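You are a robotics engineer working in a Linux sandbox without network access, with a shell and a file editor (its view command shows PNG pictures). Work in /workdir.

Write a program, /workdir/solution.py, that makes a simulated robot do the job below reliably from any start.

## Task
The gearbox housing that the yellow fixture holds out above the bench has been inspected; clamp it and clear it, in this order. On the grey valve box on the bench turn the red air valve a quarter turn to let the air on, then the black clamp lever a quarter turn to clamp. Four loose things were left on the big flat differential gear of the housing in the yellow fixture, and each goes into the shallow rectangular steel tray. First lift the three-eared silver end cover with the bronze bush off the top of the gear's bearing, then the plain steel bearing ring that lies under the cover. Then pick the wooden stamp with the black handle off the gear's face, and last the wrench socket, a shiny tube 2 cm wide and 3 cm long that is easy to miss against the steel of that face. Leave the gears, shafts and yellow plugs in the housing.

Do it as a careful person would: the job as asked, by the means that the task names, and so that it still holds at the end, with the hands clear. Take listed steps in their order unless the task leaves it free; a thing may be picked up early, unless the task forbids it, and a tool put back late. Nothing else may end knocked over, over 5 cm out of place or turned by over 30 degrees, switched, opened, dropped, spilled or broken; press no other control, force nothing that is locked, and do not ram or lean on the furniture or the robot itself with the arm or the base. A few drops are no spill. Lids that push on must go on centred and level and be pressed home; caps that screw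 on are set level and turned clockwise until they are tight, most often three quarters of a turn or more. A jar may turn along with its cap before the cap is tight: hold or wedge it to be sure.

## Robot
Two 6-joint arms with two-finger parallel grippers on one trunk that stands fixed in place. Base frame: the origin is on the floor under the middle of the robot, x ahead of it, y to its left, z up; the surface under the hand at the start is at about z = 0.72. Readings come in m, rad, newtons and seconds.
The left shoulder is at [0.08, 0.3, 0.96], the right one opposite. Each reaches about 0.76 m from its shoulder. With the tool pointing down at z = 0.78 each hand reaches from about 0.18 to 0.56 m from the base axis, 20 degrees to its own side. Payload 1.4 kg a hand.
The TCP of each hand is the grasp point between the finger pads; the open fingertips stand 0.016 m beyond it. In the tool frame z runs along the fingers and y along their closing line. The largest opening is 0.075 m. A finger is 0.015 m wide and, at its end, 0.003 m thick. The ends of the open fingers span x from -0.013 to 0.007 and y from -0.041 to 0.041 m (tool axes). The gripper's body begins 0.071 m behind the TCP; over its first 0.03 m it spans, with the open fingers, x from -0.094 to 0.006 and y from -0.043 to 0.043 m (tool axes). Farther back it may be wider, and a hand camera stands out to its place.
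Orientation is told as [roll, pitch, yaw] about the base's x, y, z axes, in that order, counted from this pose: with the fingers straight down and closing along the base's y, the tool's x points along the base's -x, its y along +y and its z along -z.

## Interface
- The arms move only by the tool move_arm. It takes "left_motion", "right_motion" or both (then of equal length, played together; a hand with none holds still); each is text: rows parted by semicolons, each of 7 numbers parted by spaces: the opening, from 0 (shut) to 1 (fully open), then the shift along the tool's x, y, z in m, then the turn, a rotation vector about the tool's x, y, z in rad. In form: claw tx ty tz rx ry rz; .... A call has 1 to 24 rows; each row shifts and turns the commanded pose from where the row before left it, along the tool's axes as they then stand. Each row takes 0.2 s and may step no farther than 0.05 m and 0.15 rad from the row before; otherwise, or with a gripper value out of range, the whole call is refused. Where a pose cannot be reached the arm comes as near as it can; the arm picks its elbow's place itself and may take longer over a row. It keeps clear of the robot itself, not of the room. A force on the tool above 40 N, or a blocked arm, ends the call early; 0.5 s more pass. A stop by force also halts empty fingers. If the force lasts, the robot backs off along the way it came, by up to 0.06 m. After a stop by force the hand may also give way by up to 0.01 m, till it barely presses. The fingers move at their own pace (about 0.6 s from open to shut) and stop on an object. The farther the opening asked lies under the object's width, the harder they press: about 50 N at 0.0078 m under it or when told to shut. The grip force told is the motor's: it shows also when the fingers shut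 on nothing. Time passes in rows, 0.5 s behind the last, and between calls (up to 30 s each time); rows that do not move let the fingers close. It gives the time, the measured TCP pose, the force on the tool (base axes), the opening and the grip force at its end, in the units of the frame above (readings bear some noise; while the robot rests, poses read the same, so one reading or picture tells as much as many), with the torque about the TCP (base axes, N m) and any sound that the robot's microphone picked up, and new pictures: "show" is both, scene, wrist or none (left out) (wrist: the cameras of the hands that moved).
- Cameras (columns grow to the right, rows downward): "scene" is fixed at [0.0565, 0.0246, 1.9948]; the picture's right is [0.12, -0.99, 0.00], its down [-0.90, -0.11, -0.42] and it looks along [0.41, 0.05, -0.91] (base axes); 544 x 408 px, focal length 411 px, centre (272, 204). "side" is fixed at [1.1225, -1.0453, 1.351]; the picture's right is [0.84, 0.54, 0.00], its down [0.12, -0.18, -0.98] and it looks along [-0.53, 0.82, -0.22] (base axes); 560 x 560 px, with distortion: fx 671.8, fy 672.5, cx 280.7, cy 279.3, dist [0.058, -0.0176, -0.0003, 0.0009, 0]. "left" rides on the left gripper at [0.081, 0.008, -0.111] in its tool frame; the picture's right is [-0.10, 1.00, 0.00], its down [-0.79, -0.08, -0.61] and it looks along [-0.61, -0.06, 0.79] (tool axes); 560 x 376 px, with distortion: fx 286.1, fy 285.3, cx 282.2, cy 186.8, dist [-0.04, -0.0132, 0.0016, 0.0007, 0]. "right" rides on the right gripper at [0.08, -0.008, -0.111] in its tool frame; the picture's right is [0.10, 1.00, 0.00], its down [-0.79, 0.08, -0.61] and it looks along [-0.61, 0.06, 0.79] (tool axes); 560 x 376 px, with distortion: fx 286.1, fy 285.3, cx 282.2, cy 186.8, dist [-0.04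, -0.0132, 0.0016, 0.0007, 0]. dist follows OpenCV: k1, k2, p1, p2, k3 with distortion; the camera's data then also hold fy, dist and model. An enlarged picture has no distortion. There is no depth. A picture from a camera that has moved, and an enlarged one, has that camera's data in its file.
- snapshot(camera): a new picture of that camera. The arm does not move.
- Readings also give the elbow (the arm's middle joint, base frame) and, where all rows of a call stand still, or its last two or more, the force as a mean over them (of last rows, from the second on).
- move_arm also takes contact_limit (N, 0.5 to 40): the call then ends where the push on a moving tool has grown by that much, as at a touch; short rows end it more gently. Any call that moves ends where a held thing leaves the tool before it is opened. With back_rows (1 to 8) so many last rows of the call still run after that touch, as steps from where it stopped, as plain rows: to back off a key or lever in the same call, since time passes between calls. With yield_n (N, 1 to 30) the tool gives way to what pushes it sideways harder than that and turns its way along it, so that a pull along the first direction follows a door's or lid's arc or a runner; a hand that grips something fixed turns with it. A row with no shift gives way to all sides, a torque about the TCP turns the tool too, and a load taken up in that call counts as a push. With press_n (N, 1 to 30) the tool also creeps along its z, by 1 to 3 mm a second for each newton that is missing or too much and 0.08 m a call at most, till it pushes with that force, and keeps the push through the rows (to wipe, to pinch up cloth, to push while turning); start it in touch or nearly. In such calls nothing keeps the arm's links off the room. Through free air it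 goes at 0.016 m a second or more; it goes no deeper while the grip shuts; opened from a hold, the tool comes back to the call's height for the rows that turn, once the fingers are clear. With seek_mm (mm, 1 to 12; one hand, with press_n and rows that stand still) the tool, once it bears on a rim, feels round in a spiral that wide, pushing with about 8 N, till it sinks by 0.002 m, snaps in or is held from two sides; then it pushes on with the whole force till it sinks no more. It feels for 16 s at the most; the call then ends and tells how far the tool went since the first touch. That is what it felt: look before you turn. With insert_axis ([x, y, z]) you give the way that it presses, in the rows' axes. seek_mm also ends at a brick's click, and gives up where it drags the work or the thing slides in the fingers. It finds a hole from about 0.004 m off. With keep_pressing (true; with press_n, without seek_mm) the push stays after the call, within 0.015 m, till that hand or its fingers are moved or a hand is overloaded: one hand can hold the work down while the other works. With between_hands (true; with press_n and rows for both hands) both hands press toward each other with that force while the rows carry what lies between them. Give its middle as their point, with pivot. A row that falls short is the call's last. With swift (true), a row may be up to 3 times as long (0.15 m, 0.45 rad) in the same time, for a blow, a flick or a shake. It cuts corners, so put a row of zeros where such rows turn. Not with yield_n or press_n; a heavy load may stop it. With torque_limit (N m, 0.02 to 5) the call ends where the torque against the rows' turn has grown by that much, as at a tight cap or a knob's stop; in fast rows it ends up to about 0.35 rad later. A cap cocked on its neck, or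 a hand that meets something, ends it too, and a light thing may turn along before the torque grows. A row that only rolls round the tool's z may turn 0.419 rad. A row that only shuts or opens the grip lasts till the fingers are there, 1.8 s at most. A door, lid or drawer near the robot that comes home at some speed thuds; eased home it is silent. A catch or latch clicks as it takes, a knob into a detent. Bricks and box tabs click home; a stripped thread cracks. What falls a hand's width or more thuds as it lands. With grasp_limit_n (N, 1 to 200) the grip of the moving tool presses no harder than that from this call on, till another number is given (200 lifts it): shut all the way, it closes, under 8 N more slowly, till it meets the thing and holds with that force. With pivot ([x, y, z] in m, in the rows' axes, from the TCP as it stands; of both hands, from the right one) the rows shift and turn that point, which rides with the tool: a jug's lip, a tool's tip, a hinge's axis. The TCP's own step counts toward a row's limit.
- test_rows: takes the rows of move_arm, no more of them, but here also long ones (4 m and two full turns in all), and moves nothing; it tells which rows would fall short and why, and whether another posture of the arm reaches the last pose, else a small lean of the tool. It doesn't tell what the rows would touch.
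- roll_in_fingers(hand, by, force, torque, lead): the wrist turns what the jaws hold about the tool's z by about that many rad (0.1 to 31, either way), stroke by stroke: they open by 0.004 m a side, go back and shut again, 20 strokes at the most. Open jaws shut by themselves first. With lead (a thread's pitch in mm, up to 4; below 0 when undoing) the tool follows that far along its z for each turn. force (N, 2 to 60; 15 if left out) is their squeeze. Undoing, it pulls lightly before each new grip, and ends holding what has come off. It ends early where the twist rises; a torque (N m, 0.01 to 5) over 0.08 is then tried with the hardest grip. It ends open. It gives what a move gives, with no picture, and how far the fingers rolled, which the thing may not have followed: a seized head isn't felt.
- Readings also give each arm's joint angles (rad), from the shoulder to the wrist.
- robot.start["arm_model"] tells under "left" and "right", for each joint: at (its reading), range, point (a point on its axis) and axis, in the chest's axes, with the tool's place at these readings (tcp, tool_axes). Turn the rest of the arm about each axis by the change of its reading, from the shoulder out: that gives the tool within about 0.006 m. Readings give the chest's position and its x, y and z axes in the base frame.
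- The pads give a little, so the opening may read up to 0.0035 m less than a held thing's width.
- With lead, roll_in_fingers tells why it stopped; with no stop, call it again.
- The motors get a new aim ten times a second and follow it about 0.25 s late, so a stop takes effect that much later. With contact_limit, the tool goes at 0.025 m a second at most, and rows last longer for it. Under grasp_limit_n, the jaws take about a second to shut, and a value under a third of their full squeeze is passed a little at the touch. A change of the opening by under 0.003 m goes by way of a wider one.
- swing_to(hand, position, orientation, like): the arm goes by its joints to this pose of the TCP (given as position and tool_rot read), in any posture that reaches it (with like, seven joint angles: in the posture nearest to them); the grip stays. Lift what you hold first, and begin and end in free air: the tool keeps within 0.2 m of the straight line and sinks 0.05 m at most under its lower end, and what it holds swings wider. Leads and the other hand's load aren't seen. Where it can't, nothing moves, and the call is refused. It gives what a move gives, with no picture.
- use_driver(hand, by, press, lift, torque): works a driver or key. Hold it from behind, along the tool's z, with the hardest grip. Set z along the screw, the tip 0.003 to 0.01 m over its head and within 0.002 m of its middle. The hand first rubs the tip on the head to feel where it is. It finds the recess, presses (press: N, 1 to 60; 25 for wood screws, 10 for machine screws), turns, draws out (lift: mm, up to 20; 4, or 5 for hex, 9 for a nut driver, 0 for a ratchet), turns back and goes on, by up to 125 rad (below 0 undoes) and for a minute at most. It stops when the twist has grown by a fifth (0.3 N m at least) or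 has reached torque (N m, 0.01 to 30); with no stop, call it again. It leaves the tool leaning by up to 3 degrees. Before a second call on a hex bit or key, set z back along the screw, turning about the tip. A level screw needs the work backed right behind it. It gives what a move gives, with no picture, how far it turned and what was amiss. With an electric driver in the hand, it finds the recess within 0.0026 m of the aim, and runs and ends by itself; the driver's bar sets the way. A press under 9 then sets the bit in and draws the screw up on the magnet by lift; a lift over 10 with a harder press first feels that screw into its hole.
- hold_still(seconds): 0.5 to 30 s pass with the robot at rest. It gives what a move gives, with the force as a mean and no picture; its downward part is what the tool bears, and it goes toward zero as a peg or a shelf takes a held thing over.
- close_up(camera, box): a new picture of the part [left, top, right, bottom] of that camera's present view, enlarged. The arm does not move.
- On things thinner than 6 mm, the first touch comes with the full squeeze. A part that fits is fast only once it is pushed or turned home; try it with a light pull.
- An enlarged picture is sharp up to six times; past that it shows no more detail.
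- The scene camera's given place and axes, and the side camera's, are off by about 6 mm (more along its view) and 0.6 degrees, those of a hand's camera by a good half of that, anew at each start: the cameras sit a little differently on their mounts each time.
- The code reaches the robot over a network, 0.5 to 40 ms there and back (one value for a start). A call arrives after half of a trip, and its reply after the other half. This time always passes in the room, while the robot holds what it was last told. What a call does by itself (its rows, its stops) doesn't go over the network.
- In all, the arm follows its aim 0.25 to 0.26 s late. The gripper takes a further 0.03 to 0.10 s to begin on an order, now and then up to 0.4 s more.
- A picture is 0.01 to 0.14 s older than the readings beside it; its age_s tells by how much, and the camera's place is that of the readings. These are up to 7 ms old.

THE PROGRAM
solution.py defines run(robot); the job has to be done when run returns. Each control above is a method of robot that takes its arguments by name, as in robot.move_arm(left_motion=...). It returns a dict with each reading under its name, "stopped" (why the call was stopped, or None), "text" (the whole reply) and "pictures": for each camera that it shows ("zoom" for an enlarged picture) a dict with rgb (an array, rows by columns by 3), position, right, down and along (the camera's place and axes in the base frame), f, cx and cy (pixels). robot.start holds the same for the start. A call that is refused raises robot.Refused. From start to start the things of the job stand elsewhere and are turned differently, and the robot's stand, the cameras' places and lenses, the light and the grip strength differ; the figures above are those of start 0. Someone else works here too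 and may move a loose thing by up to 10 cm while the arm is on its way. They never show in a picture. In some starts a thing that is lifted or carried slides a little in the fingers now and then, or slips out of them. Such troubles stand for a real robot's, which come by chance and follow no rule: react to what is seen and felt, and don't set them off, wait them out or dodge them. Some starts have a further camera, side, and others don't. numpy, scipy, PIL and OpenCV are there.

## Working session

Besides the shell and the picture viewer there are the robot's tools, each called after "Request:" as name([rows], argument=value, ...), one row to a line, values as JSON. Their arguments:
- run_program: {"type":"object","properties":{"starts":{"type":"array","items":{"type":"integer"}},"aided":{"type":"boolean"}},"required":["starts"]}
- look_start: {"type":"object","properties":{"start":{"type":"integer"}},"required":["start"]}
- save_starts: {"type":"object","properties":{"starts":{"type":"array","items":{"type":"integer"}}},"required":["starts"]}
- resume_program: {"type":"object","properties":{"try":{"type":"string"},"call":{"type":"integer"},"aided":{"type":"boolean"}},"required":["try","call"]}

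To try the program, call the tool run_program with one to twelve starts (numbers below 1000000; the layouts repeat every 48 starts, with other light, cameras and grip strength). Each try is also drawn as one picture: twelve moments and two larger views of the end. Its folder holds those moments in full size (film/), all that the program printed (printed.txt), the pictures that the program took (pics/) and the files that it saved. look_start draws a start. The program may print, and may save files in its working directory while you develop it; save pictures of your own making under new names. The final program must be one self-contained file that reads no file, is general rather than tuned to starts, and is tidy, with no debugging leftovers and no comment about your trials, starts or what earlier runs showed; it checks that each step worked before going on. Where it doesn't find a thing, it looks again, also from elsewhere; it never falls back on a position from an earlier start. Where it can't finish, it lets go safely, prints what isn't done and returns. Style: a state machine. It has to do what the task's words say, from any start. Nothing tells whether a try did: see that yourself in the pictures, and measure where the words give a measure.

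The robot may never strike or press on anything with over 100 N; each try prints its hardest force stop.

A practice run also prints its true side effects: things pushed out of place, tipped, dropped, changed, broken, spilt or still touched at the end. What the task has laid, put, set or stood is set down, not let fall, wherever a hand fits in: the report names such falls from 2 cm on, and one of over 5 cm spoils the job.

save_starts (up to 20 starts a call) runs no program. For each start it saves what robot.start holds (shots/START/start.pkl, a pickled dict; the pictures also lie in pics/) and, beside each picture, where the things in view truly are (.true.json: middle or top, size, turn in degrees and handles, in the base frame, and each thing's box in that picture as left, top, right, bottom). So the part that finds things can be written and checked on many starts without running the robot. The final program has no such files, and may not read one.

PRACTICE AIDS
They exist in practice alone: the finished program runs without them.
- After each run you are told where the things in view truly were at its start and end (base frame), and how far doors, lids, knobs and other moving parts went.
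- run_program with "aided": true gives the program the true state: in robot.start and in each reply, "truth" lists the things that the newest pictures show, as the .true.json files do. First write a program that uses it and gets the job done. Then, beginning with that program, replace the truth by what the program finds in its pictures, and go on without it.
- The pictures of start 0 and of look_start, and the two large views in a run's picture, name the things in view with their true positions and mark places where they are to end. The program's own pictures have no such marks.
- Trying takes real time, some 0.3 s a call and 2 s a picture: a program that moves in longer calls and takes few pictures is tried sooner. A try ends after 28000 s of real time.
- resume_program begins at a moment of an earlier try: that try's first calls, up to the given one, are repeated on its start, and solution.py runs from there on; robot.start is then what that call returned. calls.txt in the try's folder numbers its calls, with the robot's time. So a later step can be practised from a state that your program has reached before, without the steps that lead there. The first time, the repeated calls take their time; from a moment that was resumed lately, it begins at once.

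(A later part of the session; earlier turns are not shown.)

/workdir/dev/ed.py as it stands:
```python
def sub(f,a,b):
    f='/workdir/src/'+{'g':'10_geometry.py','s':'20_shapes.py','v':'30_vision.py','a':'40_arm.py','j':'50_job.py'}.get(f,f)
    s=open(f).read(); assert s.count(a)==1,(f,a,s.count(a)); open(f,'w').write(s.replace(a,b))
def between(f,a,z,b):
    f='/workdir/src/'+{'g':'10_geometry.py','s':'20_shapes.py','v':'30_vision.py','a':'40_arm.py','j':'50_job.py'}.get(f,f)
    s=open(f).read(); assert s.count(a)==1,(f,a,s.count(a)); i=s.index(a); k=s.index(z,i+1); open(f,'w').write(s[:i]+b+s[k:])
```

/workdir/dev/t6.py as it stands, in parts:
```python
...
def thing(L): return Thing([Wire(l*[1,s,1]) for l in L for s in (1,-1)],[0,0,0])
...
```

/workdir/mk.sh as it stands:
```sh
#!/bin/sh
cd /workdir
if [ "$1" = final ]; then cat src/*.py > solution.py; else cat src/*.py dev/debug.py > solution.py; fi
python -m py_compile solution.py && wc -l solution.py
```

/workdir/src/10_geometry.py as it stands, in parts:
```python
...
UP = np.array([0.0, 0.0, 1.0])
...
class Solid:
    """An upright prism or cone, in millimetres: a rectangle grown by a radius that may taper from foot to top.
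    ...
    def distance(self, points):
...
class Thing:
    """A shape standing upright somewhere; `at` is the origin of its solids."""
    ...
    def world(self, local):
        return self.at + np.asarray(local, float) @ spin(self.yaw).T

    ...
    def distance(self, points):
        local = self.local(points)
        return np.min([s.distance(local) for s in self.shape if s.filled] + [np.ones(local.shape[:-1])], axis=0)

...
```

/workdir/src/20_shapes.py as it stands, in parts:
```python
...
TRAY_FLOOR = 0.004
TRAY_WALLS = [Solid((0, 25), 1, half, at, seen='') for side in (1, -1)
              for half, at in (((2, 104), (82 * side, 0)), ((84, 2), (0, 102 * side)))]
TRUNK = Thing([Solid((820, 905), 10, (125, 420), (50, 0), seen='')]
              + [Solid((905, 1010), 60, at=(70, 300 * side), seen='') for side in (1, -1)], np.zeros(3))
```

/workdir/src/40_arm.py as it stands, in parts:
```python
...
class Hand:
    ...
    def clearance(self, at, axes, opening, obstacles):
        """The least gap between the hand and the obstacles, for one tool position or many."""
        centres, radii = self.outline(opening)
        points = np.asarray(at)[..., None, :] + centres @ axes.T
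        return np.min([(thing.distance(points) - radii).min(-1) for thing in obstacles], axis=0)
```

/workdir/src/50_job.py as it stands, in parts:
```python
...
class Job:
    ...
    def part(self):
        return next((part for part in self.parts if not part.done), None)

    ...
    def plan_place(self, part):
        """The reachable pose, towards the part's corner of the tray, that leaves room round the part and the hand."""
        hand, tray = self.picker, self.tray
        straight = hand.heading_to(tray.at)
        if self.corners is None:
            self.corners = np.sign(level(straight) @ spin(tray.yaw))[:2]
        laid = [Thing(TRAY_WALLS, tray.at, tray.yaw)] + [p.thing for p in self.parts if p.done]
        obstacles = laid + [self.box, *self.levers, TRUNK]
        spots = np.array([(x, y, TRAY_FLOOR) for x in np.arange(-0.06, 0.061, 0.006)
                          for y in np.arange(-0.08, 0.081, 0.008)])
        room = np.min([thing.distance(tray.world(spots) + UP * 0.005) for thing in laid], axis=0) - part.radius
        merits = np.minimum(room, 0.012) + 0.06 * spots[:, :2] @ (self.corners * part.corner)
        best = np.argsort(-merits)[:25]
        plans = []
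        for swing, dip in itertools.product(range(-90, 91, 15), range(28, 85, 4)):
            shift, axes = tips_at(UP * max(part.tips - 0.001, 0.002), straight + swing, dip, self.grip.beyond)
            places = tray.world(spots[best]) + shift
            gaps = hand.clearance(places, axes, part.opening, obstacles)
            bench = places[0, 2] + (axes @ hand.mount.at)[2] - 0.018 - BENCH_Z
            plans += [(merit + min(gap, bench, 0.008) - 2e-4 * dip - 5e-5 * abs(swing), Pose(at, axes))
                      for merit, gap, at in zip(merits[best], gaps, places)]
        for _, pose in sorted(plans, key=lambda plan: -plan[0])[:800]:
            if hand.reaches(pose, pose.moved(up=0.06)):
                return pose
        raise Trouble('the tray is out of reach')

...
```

```bash
cd /workdir/dev; cat > /tmp/e.py <<'E'
from ed import *
between('j','''        laid = [Thing(TRAY_WALLS, tray.at, tray.yaw)]''','''        plans = []
        for swing, dip''','''        laid = [other for other in self.parts if other.done]
        bounds = [Thing(TRAY_WALLS, tray.at, tray.yaw)]
        bounds += [Thing([Solid((0, 9), 1000 * other.radius)], other.thing.at) for other in laid]
        obstacles = bounds + [other.thing for other in laid] + [self.box, *self.levers]
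        spots = np.array([(x, y, TRAY_FLOOR) for x in np.arange(-0.06, 0.061, 0.006)
                          for y in np.arange(-0.08, 0.081, 0.008)])
        spots = spots[TRUNK.distance(tray.world(spots) + UP * 0.12) > 0.07]
        room = np.min([thing.distance(tray.world(spots) + UP * 0.008) for thing in bounds], axis=0) - part.radius
        merits = np.minimum(room, 0.01) + 0.06 * spots[:, :2] @ (self.corners * part.corner)
        best = np.argsort(-merits)[:30]
''')
sub('j','''            gaps = hand.clearance(places, axes, part.opening, obstacles)
''','''            gaps = np.minimum(hand.clearance(places, axes, part.opening, obstacles),
                              hand.clearance(places, axes, part.opening, [TRUNK]) - 0.008)
''')
E
PYTHONPATH=. python /tmp/e.py; python t10.py 19,36; cd ..; ./mk.sh
```

```text
19 view [ 40.   4. 160.] head 5 dip 76 share 0.51 [0.01, -0.16, 2.36, 0.69, 1.55, -0.08] 0.1s
    end cover    [18. 40.] swing -75 dip 40 room 12 gap 19 trunk 18 [2.53, 0.37, 2.43, 1.81] 1.0s
    bearing ring [ 48. -40.] swing -90 dip 36 room -4 gap -4 trunk 11 [2.65, 0.18, 2.5, 1.8] 1.5s
    stamp        [-48.  72.] swing 90 dip 32 room -1 gap 17 trunk 18 [2.51, 0.57, 0.6, -2.01] 1.4s
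    socket       [60. 80.] swing -75 dip 32 room 7 gap -3 trunk 63 [2.27, 0.43, 2.57, 1.82] 1.9s
36 view [-11.  99. 160.] head -83 dip 76 share 1.00 [0.98, 0.47, 1.63, 0.83, 1.46, -0.47] 0.0s
    end cover    [ 18. -40.] swing 0 dip 40 room 12 gap 12 trunk 35 [1.85, -0.41, 1.53, -0.04] 1.0s
    bearing ring [-12.  48.] swing -15 dip 40 room 16 gap 17 trunk 20 [2.27, -0.66, 1.28, -0.26] 1.8s
    stamp        [48. 72.] swing 0 dip 28 room -1 gap 19 trunk 24 [2.45, -1.02, 1.33, -0.13] 1.4s
    socket       [-42. -72.] swing -15 dip 40 room 15 gap 7 trunk 12 [1.75, -0.36, 1.4, -0.15] 1.8s
1252 solution.py
```

Request:
run_program(starts=[4,19,2], aided=true)

```text
start 4: the program ran to its end; ended at 238 s after 165 calls; force stops 0; side effects: bearing cup on the floor; picture: runs/034_start4/film.png
truly, at the start (base frame, m): red air valve middle [0.63, -0.096, 0.794], turned to 0.0 degrees (shut 0.0, open 90.0); black clamp lever middle [0.646, -0.205, 0.794], turned to 90.0 degrees (shut 0.0, open 90.0); bearing end cover middle [0.68, 0.296, 1.227], turned -90.0 degrees; steel drip tray middle [0.426, -0.122, 0.732], turned -46.0 degrees; bearing outer ring middle [0.677, 0.299, 1.209], turned -90.0 degrees; inspection stamp middle [0.608, 0.258, 1.195], turned -59.0 degrees; socket middle [0.615, 0.34, 1.175], turned -90.0 degrees; taper roller bearing middle [0.61, 0.28, 0.735], turned -60.0 degrees; taper roller bearing middle [0.61, 0.36, 0.735], turned -90.0 degrees; taper roller bearing middle [0.61, 0.2, 0.735], turned -30.0 degrees; blue parts tray middle [0.66, 0.24, 0.729], turned -90.0 degrees; taper roller bearing middle [0.61, 0.12, 0.735], turned 0.0 degrees; differential gear middle [0.677, 0.299, 1.111], turned -39.0 degrees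; gauge power key middle [0.678, -0.58, 0.855], slid to -0.0 (shut 0.0, open 0.002); short-pinion output shaft middle [0.732, 0.185, 1.082], turned -22.0 degrees; plugs drawer middle [0.436, -0.02, 0.597], slid to 0.0 (shut 0.0, open 0.36)
truly, at the end (base frame, m): red air valve middle [0.646, -0.08, 0.794], turned to 90.0 degrees (shut 0.0, open 90.0); black clamp lever middle [0.63, -0.221, 0.794], turned to 0.3 degrees (shut 0.0, open 90.0); bearing end cover middle [0.414, -0.173, 0.734], turned -151.0 degrees; steel drip tray middle [0.426, -0.122, 0.732], turned -46.0 degrees; bearing outer ring middle [0.045, 1.022, 0.008], turned 147.0 degrees; inspection stamp middle [0.63, 0.231, 1.195], turned -32.0 degrees; socket middle [0.615, 0.34, 1.175], turned -90.0 degrees; differential gear middle [0.677, 0.299, 1.111], turned -39.0 degrees; short-pinion output shaft middle [0.732, 0.185, 1.082], turned -22.0 degrees; wide-gear output shaft middle [0.808, 0.311, 1.079], turned -5.0 degrees; gearbox housing middle [0.756, 0.268, 1.061], turned -39.0 degrees; yellow dust plug middle [0.793, 0.103, 1.151], turned -66.0 degrees; bolts drawer middle [0.436, -0.52, 0.597], slid to 0.0 (shut 0.0, open 0.36); gauge power key middle [0.678, -0.58, 0.855], slid to -0.0 (shut 0.0, open 0.002); yellow dust plug middle [0.174, 0.624, 1.383], turned -90.0 degrees; input shaft middle [0.836, 0.223, 1.125], turned 12.0 degrees
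truly, parts that move: red air valve turns from 0 (shut) to 90 (open) degrees: 0 at the start, 0 to 90 on the way, 90 at the end; black clamp lever turns from 0 (shut) to 90 (open) degrees: 90 at the start, 0.3 to 90 on the way, 0.3 at the end; gauge power key slides from 0 (shut) to 2 (open) mm: -0 at the start, -0 to -0 on the way, -0 at the end; plugs drawer slides from 0 (shut) to 360 (open) mm: 0 at the start, 0 to 0 on the way, 0 at the end; gauge plunger slides from 0 (shut) to 37 (open) mm: -0 at the start, -0 to -0 on the way, -0 at the end; bronze bush slides from 0 (shut) to 11 (open) mm: 0 at the start, 0 to 0 on the way, 0 at the end; yellow clamp jaw slides from -3 (shut) to 40 (open) mm: 0.7 at the start, 0.7 to 0.7 on the way, 0.7 at the end; bolts drawer slides from 0 (shut) to 360 (open) mm: 0 at the start, 0 to 0 on the way, 0 at the end
Setback: the left arm stopped in row 9 (left hand): the held thing left the tool; the commanded pose is now the measured one.
Setback: the bearing ring is not on the gear.
Setback: the bearing ring is not on the gear.
Setback: the bearing ring is not on the gear.
Setback: the bearing ring is not on the gear.
Not done: the bearing ring.
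Not done: the stamp.
Not done: the socket.
[238.3] END real 300

start 19: the program ran to its end; ended at 409 s after 278 calls; force stops 0; side effects: none; picture: runs/034_start19/film.png
truly, at the start (base frame, m): red air valve middle [0.343, -0.548, 0.794], turned to 0.0 degrees (shut 0.0, open 90.0); black clamp lever middle [0.276, -0.637, 0.794], turned to 90.0 degrees (shut 0.0, open 90.0); bearing end cover middle [0.655, -0.307, 1.227], turned -135.0 degrees; steel drip tray middle [0.247, -0.301, 0.732], turned -41.0 degrees; bearing outer ring middle [0.654, -0.303, 1.209], turned -135.0 degrees; inspection stamp middle [0.577, -0.282, 1.195], turned -104.0 degrees; socket middle [0.64, -0.23, 1.175], turned -135.0 degrees; gauge plunger middle [0.042, -0.933, 0.801], slid to -0.0 (shut 0.0, open 0.037); plugs drawer middle [0.259, -0.358, 0.597], slid to 0.0 (shut 0.0, open 0.36); taper roller bearing middle [0.481, -0.382, 0.735], turned -45.0 degrees; gauge lifting lever middle [0.015, -0.968, 0.858], turned to -0.0 degrees (shut 0.0, open 60.0); short-pinion output shaft middle [0.59, 0.365, 1.314], turned -95.0 degrees; gearbox housing middle [0.676, 0.366, 1.294], turned -112.0 degrees; input shaft middle [0.656, 0.277, 1.357], turned -61.0 degrees
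truly, at the end (base frame, m): red air valve middle [0.365, -0.548, 0.794], turned to 90.0 degrees (shut 0.0, open 90.0); black clamp lever middle [0.254, -0.637, 0.794], turned to -0.0 degrees (shut 0.0, open 90.0); bearing end cover middle [0.3, -0.272, 0.734], turned -66.0 degrees; steel drip tray middle [0.247, -0.301, 0.732], turned -41.0 degrees; bearing outer ring middle [0.657, -0.303, 1.209], turned -135.0 degrees; inspection stamp middle [0.58, -0.282, 1.195], turned -105.0 degrees; socket middle [0.643, -0.229, 1.175], turned -135.0 degrees; yellow dust plug middle [0.6, -0.522, 1.151], turned -111.0 degrees; differential gear middle [0.657, -0.303, 1.111], turned -84.0 degrees; short-pinion output shaft middle [0.615, -0.422, 1.082], turned -67.0 degrees; gearbox housing middle [0.691, -0.381, 1.061], turned -84.0 degrees; input shaft middle [0.715, -0.469, 1.125], turned -33.0 degrees; wide-gear output shaft middle [0.758, -0.387, 1.079], turned -50.0 degrees; yellow clamp jaw middle [0.761, -0.589, 1.191], slid to 0.0007 (shut -0.003, open 0.04); short-pinion output shaft middle [0.59, 0.365, 1.314], turned -95.0 degrees; gearbox housing middle [0.676, 0.366, 1.294], turned -112.0 degrees
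truly, parts that move: red air valve turns from 0 (shut) to 90 (open) degrees: 0 at the start, 0 to 90 on the way, 90 at the end; black clamp lever turns from 0 (shut) to 90 (open) degrees: 90 at the start, -0 to 90 on the way, -0 at the end; gauge plunger slides from 0 (shut) to 37 (open) mm: -0 at the start, -0 to -0 on the way, -0 at the end; plugs drawer slides from 0 (shut) to 360 (open) mm: 0 at the start, 0 to 0 on the way, 0 at the end; gauge lifting lever turns from 0 (shut) to 60 (open) degrees: -0 at the start, -0 to -0 on the way, -0 at the end; bronze bush slides from 0 (shut) to 11 (open) mm: 0 at the start, 0 to 0 on the way, 0 at the end; yellow clamp jaw slides from -3 (shut) to 40 (open) mm: 0.7 at the start, 0.7 to 0.7 on the way, 0.7 at the end
Setback: the fingers do not get round the bearing ring.
Setback: the fingers do not get round the bearing ring.
Setback: the fingers do not get round the bearing ring.
Setback: the fingers do not get round the bearing ring.
Setback: the fingers do not get round the bearing ring.
Setback: the fingers do not get round the bearing ring.
Not done: the bearing ring.
Not done: the stamp.
Not done: the socket.
[409.2] END real 589

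start 2: the program ran to its end; ended at 345 s after 227 calls; force stops 0; side effects: none; picture: runs/034_start2/film.png
truly, at the start (base frame, m): red air valve middle [0.63, -0.146, 0.794], turned to 0.0 degrees (shut 0.0, open 90.0); black clamp lever middle [0.646, -0.255, 0.794], turned to 90.0 degrees (shut 0.0, open 90.0); bearing end cover middle [0.68, 0.246, 1.227], turned -90.0 degrees; steel drip tray middle [0.371, -0.115, 0.732], turned 87.0 degrees; bearing outer ring middle [0.677, 0.249, 1.209], turned -90.0 degrees; inspection stamp middle [0.608, 0.208, 1.195], turned -59.0 degrees; socket middle [0.615, 0.29, 1.175], turned -90.0 degrees; taper roller bearing middle [0.61, 0.31, 0.735], turned -90.0 degrees; taper roller bearing middle [0.61, 0.23, 0.735], turned -60.0 degrees; taper roller bearing middle [0.61, 0.15, 0.735], turned -30.0 degrees; blue parts tray middle [0.66, 0.19, 0.729], turned -90.0 degrees; taper roller bearing middle [0.61, 0.07, 0.735], turned 0.0 degrees; differential gear middle [0.677, 0.249, 1.111], turned -39.0 degrees; plugs drawer middle [0.436, -0.07, 0.597], slid to 0.0 (shut 0.0, open 0.36); bolts drawer middle [0.436, -0.57, 0.597], slid to 0.0 (shut 0.0, open 0.36); short-pinion output shaft middle [0.732, 0.135, 1.082], turned -22.0 degrees
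truly, at the end (base frame, m): red air valve middle [0.646, -0.13, 0.794], turned to 90.0 degrees (shut 0.0, open 90.0); black clamp lever middle [0.63, -0.271, 0.794], turned to -0.0 degrees (shut 0.0, open 90.0); bearing end cover middle [0.412, -0.137, 0.734], turned -134.0 degrees; steel drip tray middle [0.371, -0.115, 0.732], turned 87.0 degrees; bearing outer ring middle [0.33, -0.093, 0.732], turned -92.0 degrees; inspection stamp middle [0.303, -0.157, 0.758], turned -120.0 degrees; socket middle [0.439, -0.063, 0.738], turned -146.0 degrees; taper roller bearing middle [0.61, 0.31, 0.735], turned -90.0 degrees; taper roller bearing middle [0.61, 0.23, 0.735], turned -60.0 degrees; taper roller bearing middle [0.61, 0.15, 0.735], turned -30.0 degrees; differential gear middle [0.677, 0.249, 1.111], turned -39.0 degrees; blue parts tray middle [0.66, 0.19, 0.729], turned -90.0 degrees; taper roller bearing middle [0.61, 0.07, 0.735], turned 0.0 degrees; short-pinion output shaft middle [0.732, 0.135, 1.082], turned -22.0 degrees; gearbox housing middle [0.756, 0.218, 1.061], turned -39.0 degrees; wide-gear output shaft middle [0.808, 0.261, 1.079], turned -5.0 degrees
truly, parts that move: red air valve turns from 0 (shut) to 90 (open) degrees: 0 at the start, 0 to 90 on the way, 90 at the end; black clamp lever turns from 0 (shut) to 90 (open) degrees: 90 at the start, -0 to 90 on the way, -0 at the end; plugs drawer slides from 0 (shut) to 360 (open) mm: 0 at the start, 0 to 0 on the way, 0 at the end; bolts drawer slides from 0 (shut) to 360 (open) mm: 0 at the start, 0 to 0 on the way, 0 at the end; bronze bush slides from 0 (shut) to 11 (open) mm: 0 at the start, 0 to 0 on the way, 0 at the end; yellow clamp jaw slides from -3 (shut) to 40 (open) mm: 0.7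 at the start, 0.7 to 0.7 on the way, 0.7 at the end
[345.2] END real 424
```

```bash
cd /workdir; awk '/STATE choose_grip/,/STATE carry/' runs/034_start4/log.txt | grep -v -e seek -e "register" | cut -c1-175 | head -64
```

```text
[ 89.7] STATE choose_grip end cover real 108
[ 89.7]   plan_grip end cover 1 [ 678.4  289.  1243.6] heading 8 dip 4 beyond 11 merit 13.8 room 12.5 gap 0.2 q [0.06, 0.7, 0.55, 0.46, 1.77, -0.02]
[ 89.7]   plan_grip end cover 2 [ 678.4  289.  1243.6] heading 8 dip 4 beyond 11 merit 13.8 room 19.1 gap 0.2 q [0.06, 0.7, 0.55, 0.46, 1.77, -0.02]
[ 89.7] STATE approach end cover real 111
[ 95.8]   move [ 599.2  277.9 1268.6] dip 4 miss [-3.8  0.6  2.3] lag [ 1.7 -1.6 -4. ] w 45.2 elbow 1.042
[ 97.0]   move [ 624.   281.4 1265.6] dip 4 miss [1.3 3.9 1.3] lag [ 3.   2.3 -2.7] w 45.2 elbow 0.925
[ 97.0]   plan_grip end cover 1 [ 675.5  288.6 1243.6] heading 8 dip 4 beyond 8 merit 10.1 room 12.3 gap 0.7 q [0.06, 0.7, 0.53, 0.49, 1.76, -0.02]
[100.2]   move [ 641.8  283.9 1257.2] dip 4 miss [-0.7  0.7 -0.9] lag [ 2.3  3.  -3.7] w 45.2 elbow 0.787
[100.2]   plan_grip end cover 1 [ 672.5  288.2 1243.6] heading 8 dip 4 beyond 5 merit 9.4 room 12.3 gap 0.9 q [0.06, 0.68, 0.57, 0.46, 1.77, -0.02]
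[100.2] STATE close_in end cover real 120
[103.3]   move [ 656.   285.9 1254. ] dip 3 miss [-1.6  0.2  1.8] lag [ 0.7  3.1 -2. ] w 45.2 elbow 0.728
[103.3]   aim [ 656.   285.9 1254. ] from [-1.6  0.2  1.8] to [-1.6  0.2  1.8] dip 2.9 F [ 8.4 -2.   5.9]
[104.7]   move [ 673.8  288.4 1249. ] dip 3 miss [ 3.3 -0.3 -4.6] lag [ 3.9  2.8 -6.7] w 45.2 elbow 0.581
[105.7]   move [ 673.8  288.4 1249. ] dip 3 miss [ 1.  -0.6 -1.2] lag [ 4.8  2.2 -7.9] w 45.2 elbow 0.572
[109.4]   aim [ 672.5  288.2 1243.6] from [-0.3 -0.8 -6.6] to [ 1.1 -0.1 -2.4] dip 3.8 F [ 2.3 -0.9  3.9]
[110.8]   jaws 0.0 0.0288 F [ 1.1 -0.9  3.2]
[110.8] STATE lift end cover real 132
[112.4]   move [ 664.2  287.6 1268. ] dip 4 miss [-6.4  1.4 28.3] lag [-4.7  5.2 10.4] w 28.8 elbow 0.464
[114.0]   move [ 664.2  287.6 1268. ] dip 4 miss [ 1.5 -1.6 10.1] lag [-3.   3.7 22.5] w 28.8 elbow 0.445
[115.4]   move [ 664.2  287.6 1268. ] dip 4 miss [-1.1 -1.3  7.2] lag [-4.4  2.4 31.9] w 28.8 elbow 0.538
[117.8]   move [ 450.7  295.7 1270. ] dip 26 miss [ 1.4 -1.6 -5.4] lag [-2.8  0.7 24.2] w 28.8 elbow 0.789
[117.8] STATE carry end cover real 142
[153.0] STATE choose_grip bearing ring real 188
[153.0]   plan_grip bearing ring 1 [ 671.3  297.3 1206.1] heading -25 dip 6 beyond 5 merit 4.6 room 2.9 gap -1.2 q [-0.14, 0.7, 0.66, 0.41, 0.98, -0.11]
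[153.0]   plan_grip bearing ring 2 [ 673.8  294.6 1206.7] heading -13 dip 8 beyond 8 merit 13.2 room 7.2 gap -0.7 q [-0.07, 0.65, 0.71, 0.43, 1.26, -0.08]
[153.0]   plan_grip stamp 1 [ 610.   253.1 1213.1] heading -5 dip 18 beyond 11 merit 26.6 room 18.4 gap 43.2 q [0.07, 0.48, 0.79, 0.69, 1.53, -0.05]
[153.0] STATE approach bearing ring real 199
[166.2]   move [ 530.3  260.2 1272.1] dip 18 miss [-9.8  0.4  5.7] lag [-5.1 -1.9  6.3] w 50.0 elbow 0.791
[167.6]   move [ 555.2  257.9 1235.1] dip 18 miss [ 2.9 -0.  -0.5] lag [-2.1 -2.   5.8] w 50.0 elbow 0.998
[167.6]   plan_grip stamp 1 [ 610.4  253.  1213.6] heading -5 dip 20 beyond 11 merit 26.7 room 18.0 gap 43.3 q [0.07, 0.54, 0.65, 0.8, 1.54, -0.04]
[171.4]   move [ 576.5  256.1 1227.2] dip 20 miss [ 2.9 -0.9 -7.2] lag [ 0.6 -2.8 -1.2] w 50.0 elbow 0.833
[171.4]   plan_grip stamp 1 [ 610.   253.1 1213.1] heading -5 dip 18 beyond 11 merit 26.6 room 18.4 gap 43.2 q [0.07, 0.48, 0.77, 0.71, 1.54, -0.04]
[171.4] STATE close_in bearing ring real 213
[175.6]   move [ 594.6  254.4 1223. ] dip 17 miss [ 1.6  0.5 -1.4] lag [ 2.3 -2.1 -2.7] w 50.0 elbow 0.885
[175.6]   aim [ 594.6  254.4 1223. ] from [ 1.6  0.5 -1.4] to [ 1.6  0.5 -1.4] dip 16.6 F [-7.4  0.3 -4.8]
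[177.0]   move [ 612.5  252.8 1218. ] dip 17 miss [-0.2  1.3  2.6] lag [ 2.2 -0.8 -0.1] w 50.0 elbow 0.78
[178.9]   aim [ 610.   253.1 1213.1] from [-2.8  1.6 -2.3] to [-1.5  0.6  0.9] dip 17.9 F [0.5 0.9 0.8]
[180.2]   jaws 0.0 0.0226 F [-0.3  0.  -0.7]
[180.2] STATE slide_aside bearing ring real 218
[182.2]   move [ 616.6  245.  1212.1] dip 18 miss [ 1.5 -2.1 -0.9] lag [ 2.5 -2.6 -2.7] w 22.6 elbow 0.686
[184.3]   move [ 623.   237.5 1212.1] dip 18 miss [-0.1  1.4 -2.6] lag [ 2.2 -1.2 -4.5] w 22.5 elbow 0.499
[186.3]   move [ 630.1  230.9 1212.1] dip 18 miss [-0.6 -2.1 -8. ] lag [  0.3  -3.  -10.9] w 22.5 elbow 0.469
[188.5]   move [ 638.1  225.2 1212.1] dip 18 miss [ 4.3 -1.7 -6.1] lag [ 1.1 -3.8 -8.7] w 22.5 elbow 0.511
[191.3]   aim [ 638.1  225.2 1212.1] from [ 4.3 -1.7 -6.1] to [ 5.8  2.5 -4.6] dip 11.2 F [2.3 0.6 4.3]
[192.7]   jaws 0.6666666666666667 0.0505 F [2.6 0.2 3.7]
[195.7]   move [ 592.3  205.1 1242.1] dip 18 miss [0.3 2.8 4.7] lag [-1.6 -0.9  2.1] w 50.5 elbow 0.476
[195.7] STATE view_gear bearing ring real 240
[197.5]   move [ 450.7  295.7 1270. ] dip 26 miss [-2.2  2.6 -0.3] lag [-3.9  1.6  1.8] w 74.8 elbow 0.824
[197.5]     TRUTH inspection stamp [ 630.  231. 1195.] -32.0 [1.161, 1.229]
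[197.5]   odd_spot [ 615.7  325.9 1161. ] 2.22
[201.7]   move [ 576.4  294.3 1270.7] dip 12 miss [ 7.4  0.3 -4.8] lag [ 3.6  1.8 -2.4] w 74.8 elbow 0.843
[201.7] STATE choose_grip bearing ring real 250
[201.7]   plan_grip bearing ring 1 [ 671.   295.2 1206.7] heading -13 dip 8 beyond 5 merit 13.0 room 7.0 gap 1.0 q [-0.07, 0.63, 0.74, 0.42, 1.26, -0.08]
[201.7]   plan_grip bearing ring 2 [ 671.   295.2 1206.7] heading -13 dip 8 beyond 5 merit 13.0 room 7.0 gap 1.0 q [-0.07, 0.63, 0.74, 0.42, 1.26, -0.08]
[201.7] STATE approach bearing ring real 258
[212.3]   move [ 593.   312.8 1269.7] dip 8 miss [-0.1  0.5 -0.8] lag [ 3.2  1.8 -3.4] w 74.8 elbow 0.853
[213.9]   move [ 617.3  307.3 1235.8] dip 8 miss [-0.5 -1.2 -3. ] lag [ 2.6  0.6 -6.3] w 74.8 elbow 0.967
[213.9]   plan_grip bearing ring 1 [ 671.1  295.6 1206.7] heading -15 dip 8 beyond 5 merit 13.2 room 7.0 gap 1.3 q [-0.09, 0.65, 0.69, 0.45, 1.21, -0.09]
[217.6]   move [ 638.2  304.2 1235.8] dip 8 miss [-0.7 -3.3  4.1] lag [ 1.7 -2.6 -1.6] w 74.8 elbow 0.782
[217.6]   plan_grip bearing ring 1 [ 671.1  295.6 1206.7] heading -15 dip 8 beyond 5 merit 13.2 room 7.0 gap 1.3 q [-0.09, 0.66, 0.69, 0.45, 1.21, -0.08]
[217.6] STATE close_in bearing ring real 275
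[222.2]   move [ 655.3  299.7 1216.9] dip 7 miss [ 1.5  1.4 -4.5] lag [ 3.2 -1.3 -6.3] w 74.8 elbow 0.813
[223.1]   aim [ 655.3  299.7 1216.9] from [ 1.5  1.4 -4.5] to [0.7 0.1 0.6] dip 7.1 F [-1.4  0.8  0. ]
[224.5]   move [ 672.7  295.1 1211.9] dip 7 miss [ 0.8 -0.7  4.6] lag [ 2.8 -1.2 -0.3] w 74.8 elbow 0.695
```

```bash
cd /workdir; awk '/STATE choose_grip bearing/,/TROUBLE/' runs/034_start19/log.txt | grep -v -e seek | cut -c1-190 | head -22; cd dev; python jq.py 034_start4 205 240 | cut -c1-170
```

```text
[149.7] STATE choose_grip bearing ring real 199
[149.7]   plan_grip bearing ring 1 [ 651.9 -299.6 1206.1] heading 44 dip 6 beyond 8 merit 16.9 room 5.9 gap 4.5 q [-0.25, 0.68, 0.64, 0.39, 0.54, -0.2]
[149.7] STATE approach bearing ring real 205
[159.4]   move [ 594.6 -355.4 1269.1] dip 6 miss [-6.1  1.2 -0.4] lag [-1.3 -1.9 -2.6] w 75.0 elbow 0.55
[160.8]   move [ 612.5 -337.9 1234.7] dip 6 miss [  6.    2.7 -13.3] lag [  5.1   0.7 -15.8] w 75.0 elbow 0.588
[160.8]   register gear 29 e 0.56 off [  7.2   6.3 -10.4] [0.7 1.9 5.5] change [ 0.2 -1.9  0.3] [0.3 0.3 0.6] q [-0.1  0.5  0.3  3.1  0.9  1.9] [7.4 8.  4.1]
[160.8]   plan_grip bearing ring 1 [ 651.9 -299.6 1206.1] heading 44 dip 6 beyond 8 merit 17.3 room 5.9 gap 4.5 q [-0.25, 0.67, 0.67, 0.36, 0.54, -0.2]
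[164.2]   move [ 627.5 -323.3 1234.7] dip 6 miss [ 3.2  4.4 -7.1] lag [  8.4   5.1 -22.7] w 75.0 elbow 0.485
[164.2]   register gear 31 e 0.51 off [  5.7   4.5 -12. ] [1.1 2.5 5.7] change [-1.4 -1.7 -1.2] [0.5 0.5 0.3] q [-0.3  0.4  0.2  4.2  1.4  1.5] [6.9 8.4 4.4]
[164.2]   plan_grip bearing ring 1 [ 651.9 -299.6 1206.1] heading 44 dip 6 beyond 8 merit 17.3 room 5.9 gap 4.5 q [-0.25, 0.67, 0.67, 0.35, 0.53, -0.2]
[164.2] STATE close_in bearing ring real 222
[168.2]   move [ 640.1 -311.1 1216.5] dip 5 miss [ 14.7  20.5 -25. ] lag [ 23.3  25.6 -47.7] w 75.0 elbow 0.665
[172.0]   aim [ 640.1 -311.1 1216.5] from [ 14.7  20.5 -25. ] to [ 13.7  20.8 -21.6] dip 5.8 F [-5.9 -6.3  9.5]
[174.2]   move [ 653.  -298.5 1211.5] dip 5 miss [ 23.3  35.4 -29. ] lag [ 27.1  45.2 -57.1] w 75.0 elbow 0.695
[175.5]   move [ 653.  -298.5 1211.5] dip 5 miss [ 22.2  33.6 -30.5] lag [ 32.9  51.  -52.4] w 75.0 elbow 0.651
[176.6]   move [ 653.  -298.5 1211.5] dip 5 miss [ 21.8  33.2 -30.6] lag [ 34.3  52.3 -49.9] w 75.0 elbow 0.632
[180.2]   aim [ 651.9 -299.6 1206.1] from [ 20.7  32.1 -35.9] to [ 20.3  30.9 -32.6] dip 5.8 F [-10.1 -13.4  14.6]
[180.2] TROUBLE the fingers do not get round the bearing ring
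[193.8] STATE choose_grip bearing ring real 265
[193.8]   plan_grip bearing ring 1 [ 652.2 -299.5 1206.1] heading 44 dip 6 beyond 8 merit 15.5 room 5.9 gap 4.2 q [-0.25, 0.7, 0.6, 0.42, 0.54, -0.2]
[193.8] STATE approach bearing ring real 275
[205.4]   move [ 595.  -355.3 1269.1] dip 6 miss [-4.7 -2.7 -1.3] lag [ 1.3 -3.  -3.4] w 75.0 elbow 0.576
 212.3 l  4 cmd [  22.5   48.3   32.0] read [  21.8   48.7   32.1] diff [  0.2  -0.7   0.4   0.1   0.4   0.2] at [ 605.6 1251. ] dip 11.7 F [0.3 1.6]
 213.9 l  5 cmd [  23.4   55.8   24.0] read [  22.9   55.6   24.1] diff [ -0.0  -0.5  -0.2   0.1  -0.2   0.1] at [ 630.4 1219.2] dip 11.8 F [1.1 2.9]
 217.6 l  4 cmd [  31.5   42.9   29.2] read [  30.4   44.7   28.1] diff [ -0.1  -1.1   1.8  -1.2   0.7   0.2] at [ 651.5 1213. ] dip 12.2 F [-4.7 -3.1]
 222.2 l  5 cmd [  32.9   46.2   22.2] read [  32.1   46.4   22.3] diff [ -0.0  -0.8   0.2   0.1   0.3  -0.4] at [ 667.8 1203.5] dip 10.0 F [4.6 3.7]
 223.1 l  2 cmd [  33.0   46.0   23.4] read [  32.1   47.0   22.3] diff [ -0.1  -0.9   1.0  -1.0  -0.0  -0.1] at [ 668.4 1198.4] dip 10.6 F [-1.4  0. ]
 224.5 l  4 cmd [  38.8   38.7   25.5] read [  37.8   40.1   25.2] diff [ -0.1  -1.0   1.4  -0.3   0.1  -0.3] at [ 685.6 1189.4] dip 12.3 F [-9.9 -6. ]
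 225.8 l  3 cmd [  38.6   37.8   25.5] read [  37.8   39.0   25.2] diff [ -0.1  -0.8   1.1  -0.3  -0.0  -0.1] at [ 686.2 1189.9] dip 11.2 F [-3.9 -0.1]
 227.2 l  4 cmd [  41.0   28.5   32.2] read [  41.3   29.2   33.2] diff [  0.1   0.3   0.8   1.0   0.4  -0.3] at [ 682.3 1199.4] dip 12.8 F [7.1 4.2]
 228.4 l  3 cmd [  40.3   28.1   31.5] read [  39.5   31.5   31.5] diff [  0.3  -0.8   3.5   0.0   0.6  -0.2] at [ 678.9 1208. ] dip 11.7 F [8.2 5.1]
 231.8 l  9 cmd [   7.4   44.1   66.5] read [   7.4   44.1   66.5] diff [  0.0   0.0   0.0   0.0   0.0   0.0] at [ 459.1 1271.2] dip 28.0 F [-1.3 -2.2]
 232.9 l  2 cmd [   6.1   48.7   65.3] read [   6.3   48.1   65.9] diff [ -0.1   0.2  -0.6   0.6  -0.2  -0.0] at [ 458.9 1254. ] dip 30.3 F [-5.5 -8.6]
 234.6 l  2 cmd [   6.0   49.5   64.7] read [   6.3   49.3   64.7] diff [ -0.2   0.3  -0.2   0.1  -0.4   0.0] at [ 461.4 1252.8] dip 30.3 F [4.2 6.7]
 236.5 l  2 cmd [   6.0   48.7   65.5] read [   6.3   48.7   65.3] diff [ -0.3   0.3  -0.0  -0.2  -0.6  -0.0] at [ 460.2 1253. ] dip 30.3 F [-3.2 -6.5]
 238.3 l  2 cmd [   5.7   48.7   65.2] read [   5.7   49.3   64.7] diff [ -0.4   0.0   0.6  -0.4  -0.6  -0.1] at [ 459.4 1252.4] dip 29.7 F [3.2 6. ]
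```

```bash
cd /workdir; wc -l src/*; cat src/10_geometry.py src/20_shapes.py
```

```text
  169 src/10_geometry.py
   56 src/20_shapes.py
  195 src/30_vision.py
  238 src/40_arm.py
  461 src/50_job.py
 1119 total
import collections
import copy
import itertools
import math
import re
from typing import NamedTuple

import cv2
import numpy as np
from scipy.spatial.transform import Rotation

UP = np.array([0.0, 0.0, 1.0])
TOOL_DOWN = np.diag([-1.0, 1.0, -1.0])
WRIST = np.array([-0.045, 0.0, -0.24])  # in the tool's axes


# ---------------------------------------------------------------- geometry

def rot(vector):
    return cv2.Rodrigues(np.asarray(vector, float))[0]


def rotvec(matrix):
    return Rotation.from_matrix(matrix).as_rotvec()


def level(angle):
    """The level unit vector at a heading in degrees."""
    return np.array([math.cos(math.radians(angle)), math.sin(math.radians(angle)), 0.0])


def bearing(vector):
    return math.degrees(math.atan2(vector[1], vector[0]))


def wrap(angle):
    return (angle + 180.0) % 360.0 - 180.0


def spin(angle):
    return rot(UP * math.radians(angle))


def attitude(heading, dip):
    """Tool axes: jaws level, fingers pointing along a heading and dipping below the horizon."""
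    return spin(heading) @ rot([0.0, math.radians(dip - 90.0), 0.0]) @ TOOL_DOWN


def dip_of(axes):
    return -math.degrees(math.asin(axes[2, 2]))


def squared(axes):
    """The rotation nearest to rounded axes."""
    u, _, vt = np.linalg.svd(axes)
    return u @ vt


class Pose(NamedTuple):
    at: np.ndarray
    axes: np.ndarray

    def point(self, local):
        return self.at + self.axes @ local

    def outward(self, local):
        return Pose(self.point(local.at), self.axes @ local.axes)

    def inward(self, other):
        return Pose((other.at - self.at) @ self.axes, self.axes.T @ other.axes)

    def moved(self, back=0.0, up=0.0):
        """Drawn back level, away from where the fingers point, and raised."""
        return Pose(self.at - level(bearing(self.axes[:, 2])) * back + UP * up, self.axes)

    def tipped(self, angle):
        """With the fingers turned up about the wrist."""
        turn = rot([0.0, -math.radians(angle), 0.0])
        return self.outward(Pose(WRIST - turn @ WRIST, turn))

    def swung(self, centre, angle):
        return Pose(centre + spin(angle) @ (self.at - centre), spin(angle) @ self.axes)


def sample_line(line, spacing):
    """Evenly spaced points of a polyline, each with a second point a little farther on."""
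    run = np.r_[0, np.cumsum(np.linalg.norm(np.diff(line, axis=0), axis=1))]
    count = max(1, round(run[-1] / spacing))
    steps = (np.arange(count)[:, None] + 0.5) * run[-1] / count + [0.0, 3e-4]
    return np.stack([np.interp(steps, run, line[:, k]) for k in range(3)], -1)


class Solid:
    """An upright prism or cone, in millimetres: a rectangle grown by a radius that may taper from foot to top.

    `seen` names the edges that show in pictures: foot, top, sides."""

    def __init__(self, z, radius=0.0, half=(0, 0), at=(0, 0), seen='fts', tint=None, filled=True, turn=0, arc=(0, 360)):
        self.z, self.radius = np.broadcast_to(z, 2) / 1000.0, np.broadcast_to(radius, 2) / 1000.0
        self.half, self.at = np.array(half) / 1000.0, np.array(at) / 1000.0
        self.seen, self.tint, self.filled, self.axes = seen, tint, filled, spin(turn)[:2, :2]
        angles = np.radians(np.linspace(*arc, 73) + 0.01)
        rays = np.stack([np.cos(angles), np.sin(angles)], 1)
        self.loops = [np.c_[(np.sign(rays) * self.half + radius * rays) @ self.axes.T + self.at, np.full(73, height)]
                      for radius, height in zip(self.radius, self.z)]
        self.middle = np.r_[self.at, self.z.mean()]

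    def edges(self, eye, spacing):
        foot, top = self.loops
        shown = [line for line, key in zip(self.loops, 'ft') if key in self.seen]
        if 's' in self.seen:
            sight, middle = foot + top - 2 * eye, self.middle - eye
            spread = sight @ np.cross(middle, UP) / (sight @ middle)
            shown += [np.array([foot[i], top[i]]) for i in (spread.argmin(), spread.argmax())]
        return np.concatenate([sample_line(line, spacing) for line in shown])

    def distance(self, points):
        flat = np.abs((points[..., :2] - self.at) @ self.axes) - self.half
        x, y, z = flat[..., 0], flat[..., 1], points[..., 2]
        across = (np.hypot(np.maximum(x, 0), np.maximum(y, 0)) + np.minimum(np.maximum(x, y), 0)
                  - np.interp(z, self.z, self.radius))
        along = np.maximum(self.z[0] - z, z - self.z[1])
        return np.where(along > 0, np.hypot(np.maximum(across, 0), along), np.maximum(across, along))


class Wire:
    """An edge through given points, in millimetres."""
    seen, tint, filled, middle = True, None, False, np.zeros(3)

    def __init__(self, points):
        self.points = np.array(points) / 1000.0

    def edges(self, eye, spacing):
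        return sample_line(self.points, spacing)


class Thing:
    """A shape standing upright somewhere; `at` is the origin of its solids."""

    def __init__(self, shape, at, yaw=0.0):
        self.shape, self.at, self.yaw = shape, np.array(at, float), float(yaw)

    def world(self, local):
        return self.at + np.asarray(local, float) @ spin(self.yaw).T

    def local(self, points):
        return (points - self.at) @ spin(self.yaw)

    def distance(self, points):
        local = self.local(points)
        return np.min([s.distance(local) for s in self.shape if s.filled] + [np.ones(local.shape[:-1])], axis=0)

    def hides(self, points, eye):
        sight = (eye - points) / np.linalg.norm(eye - points, axis=1, keepdims=True)
        rays = self.local(points[:, None] + sight[:, None] * np.geomspace(0.002, 0.13, 20)[:, None])
        hidden = np.zeros(len(points), bool)
        for solid in self.shape:
            if solid.filled:
                near = np.abs(rays[..., 2] - solid.middle[2]) < np.ptp(solid.z) / 2
                hidden[np.nonzero(near)[0][solid.distance(rays[near]) < -0.0003]] = True
        return hidden

    def sketch(self, view, pixels):
        """Pairs of neighbouring points on the edges, with the tint and a spot inside the solid that each is on."""
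        spacing = pixels * np.linalg.norm(self.at - view.eye) / view.f
        parts = [(solid, solid.edges(self.local(view.eye), spacing)) for solid in self.shape if solid.seen]
        return (self.world(np.concatenate([pairs for _, pairs in parts])),
                np.array([solid.tint for solid, pairs in parts for _ in pairs]),
                self.world(np.concatenate([0.6 * pairs[:, 0] + 0.4 * solid.middle for solid, pairs in parts])))


# ---------------------------------------------------------------- shapes, in millimetres

def mark(z, radius=0.0, half=(0, 0), at=(0, 0), **more):
    """An outline that shows in pictures and takes no room."""
    return Solid(z, radius, half, at, seen='t', filled=False, **more)


BENCH_Z = 0.72
FACE_Z = 1.161
BOX_HEIGHT = 0.055
SEAT = 0.040

GEAR = [Solid((-30, 0), 92, seen='t'), mark(0, 82), Solid((-1, 9), (65, 62), seen='t'), mark(9, 55),
        Solid((17, 20), 35.5, seen='fs'), Solid((20, 36), (35.5, 31), seen='ts'), Solid((9, 40), 27, seen='s')]
BOLTS = [(78, 106), (4, 115), (-46, 105), (-93, 68), (-113, -32), (-92, -74), (-41, -122), (3, -158)]
HOUSING = ([Solid((-200, -2), 111, seen=''), Solid((-20, -2), 15, (12, 0), (-117, 9), seen='', turn=-4),
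            mark(-2, 104, arc=(90, 215)), mark(-2, 7, at=(-130, 9)), mark(-2, 15, at=(-129, 9), arc=(85, 265)),
            Solid((-200, -2), 1, (110, 45), (10, -120), seen='', turn=-42),
            Solid((-30, 30), 31, at=(55, -114), seen=''), Solid((-30, 26), 31, at=(131, 12), seen='')]
           + [mark(-2, 4.5, at=bolt) for bolt in BOLTS]
           + [mark(-2, 9.5, at=bolt, arc=bearing(bolt) + np.array([-80, 80])) for bolt in BOLTS]
           + [Solid((-30, -2), 3, at=bolt, seen='') for bolt in BOLTS])
BULGES = [Solid((-200, -2), radius, at=at, seen='')
          for radius, at in ((113, (0, 0)), (10, BOLTS[2]), (11, BOLTS[3]), (42, (-73, 33)), (15, (-130, 9)),
                             (15, (-117, 8)), (16, BOLTS[4]), (13, BOLTS[5]))]
RING = [Solid((0, 16), 34.3)]
COVER = [Solid((0, 9), 35), Solid((9, 20), 27), Solid((20, 31), 14.7, tint='tan')]
STAMP = [Solid((0, 3.5), 0, (24, 12), seen='f'), Solid((3.5, 18), 1, (24, 12), tint='tan'),
         Solid((18, 41), (7, 6.2), seen='s', tint='black'), Solid((41, 54), (6.2, 12.3), seen='s', tint='black'),
         Solid((54, 60), (12.3, 13), seen='s'), Solid((60, 68), (13, 8.3), seen='ts')]
SOCKET = [Solid((0, 28), 9.5)]
TRAY = [Solid((0, 25), 12, (73, 93), filled=False, seen='t'), mark(2, 6, (73, 93))]
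VALVE_BOX = [Solid((-55, 0), 3, (66, 121), (25, -90)), mark(0, 0, (7.5, 40), (-31.5, -20)),
             mark(0, 0, (7.5, 45), (-31.5, -150)), Solid((-41, -11), 0, (0, 75), (-45.5, -90), filled=False)]


def lever(tint):
    return [Solid((0, 22), 10.5, seen='fs', tint=tint), Solid((14, 32), 2, (33.5, 3.5), (26, 0), tint=tint)]


FINGER_EDGES = [[(4.4, 41.2, 16.3), (4.4, 45, -8.7), (4.4, 61, -46.7)], [(4.4, 37.3, 13.3), (4.4, 42, -54.5)],
                [(1.4, 38.5, 17.3), (-1.6, 38, 16.5), (-7.6, 38, 14.3), (-19.6, 38.5, 2.3), (-32.8, 39, -12.7),
                 (-48, 40.4, -29)], [(4.4, 45, -61.2), (4.4, 60, -60.9)]]
OPEN_FINGERS = [Wire(np.array(edge) * [1, side, 1]) for edge in FINGER_EDGES for side in (1, -1)]
FINGER_SECTIONS = [(15, -8, 3.5), (8, -14, 4.5), (0, -21, 6), (-9, -29, 7.5), (-20, -39, 12), (-32, -50, 17),
                   (-46, -62, 23.5), (-60, -70, 23.5)]  # place along the finger, upper edge, thickness
FULL_OPENING = 0.075
FINGERTIP = np.array([0.0065, 0.0, 0.016])  # its lower corner
BLACK_PIVOT = np.array([0.0, -0.125, 0.0])
TRAY_FLOOR = 0.004
TRAY_WALLS = [Solid((0, 25), 1, half, at, seen='') for side in (1, -1)
              for half, at in (((2, 104), (82 * side, 0)), ((84, 2), (0, 102 * side)))]
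TRUNK = Thing([Solid((820, 905), 10, (125, 420), (50, 0), seen='')]
              + [Solid((905, 1010), 60, at=(70, 300 * side), seen='') for side in (1, -1)], np.zeros(3))
```

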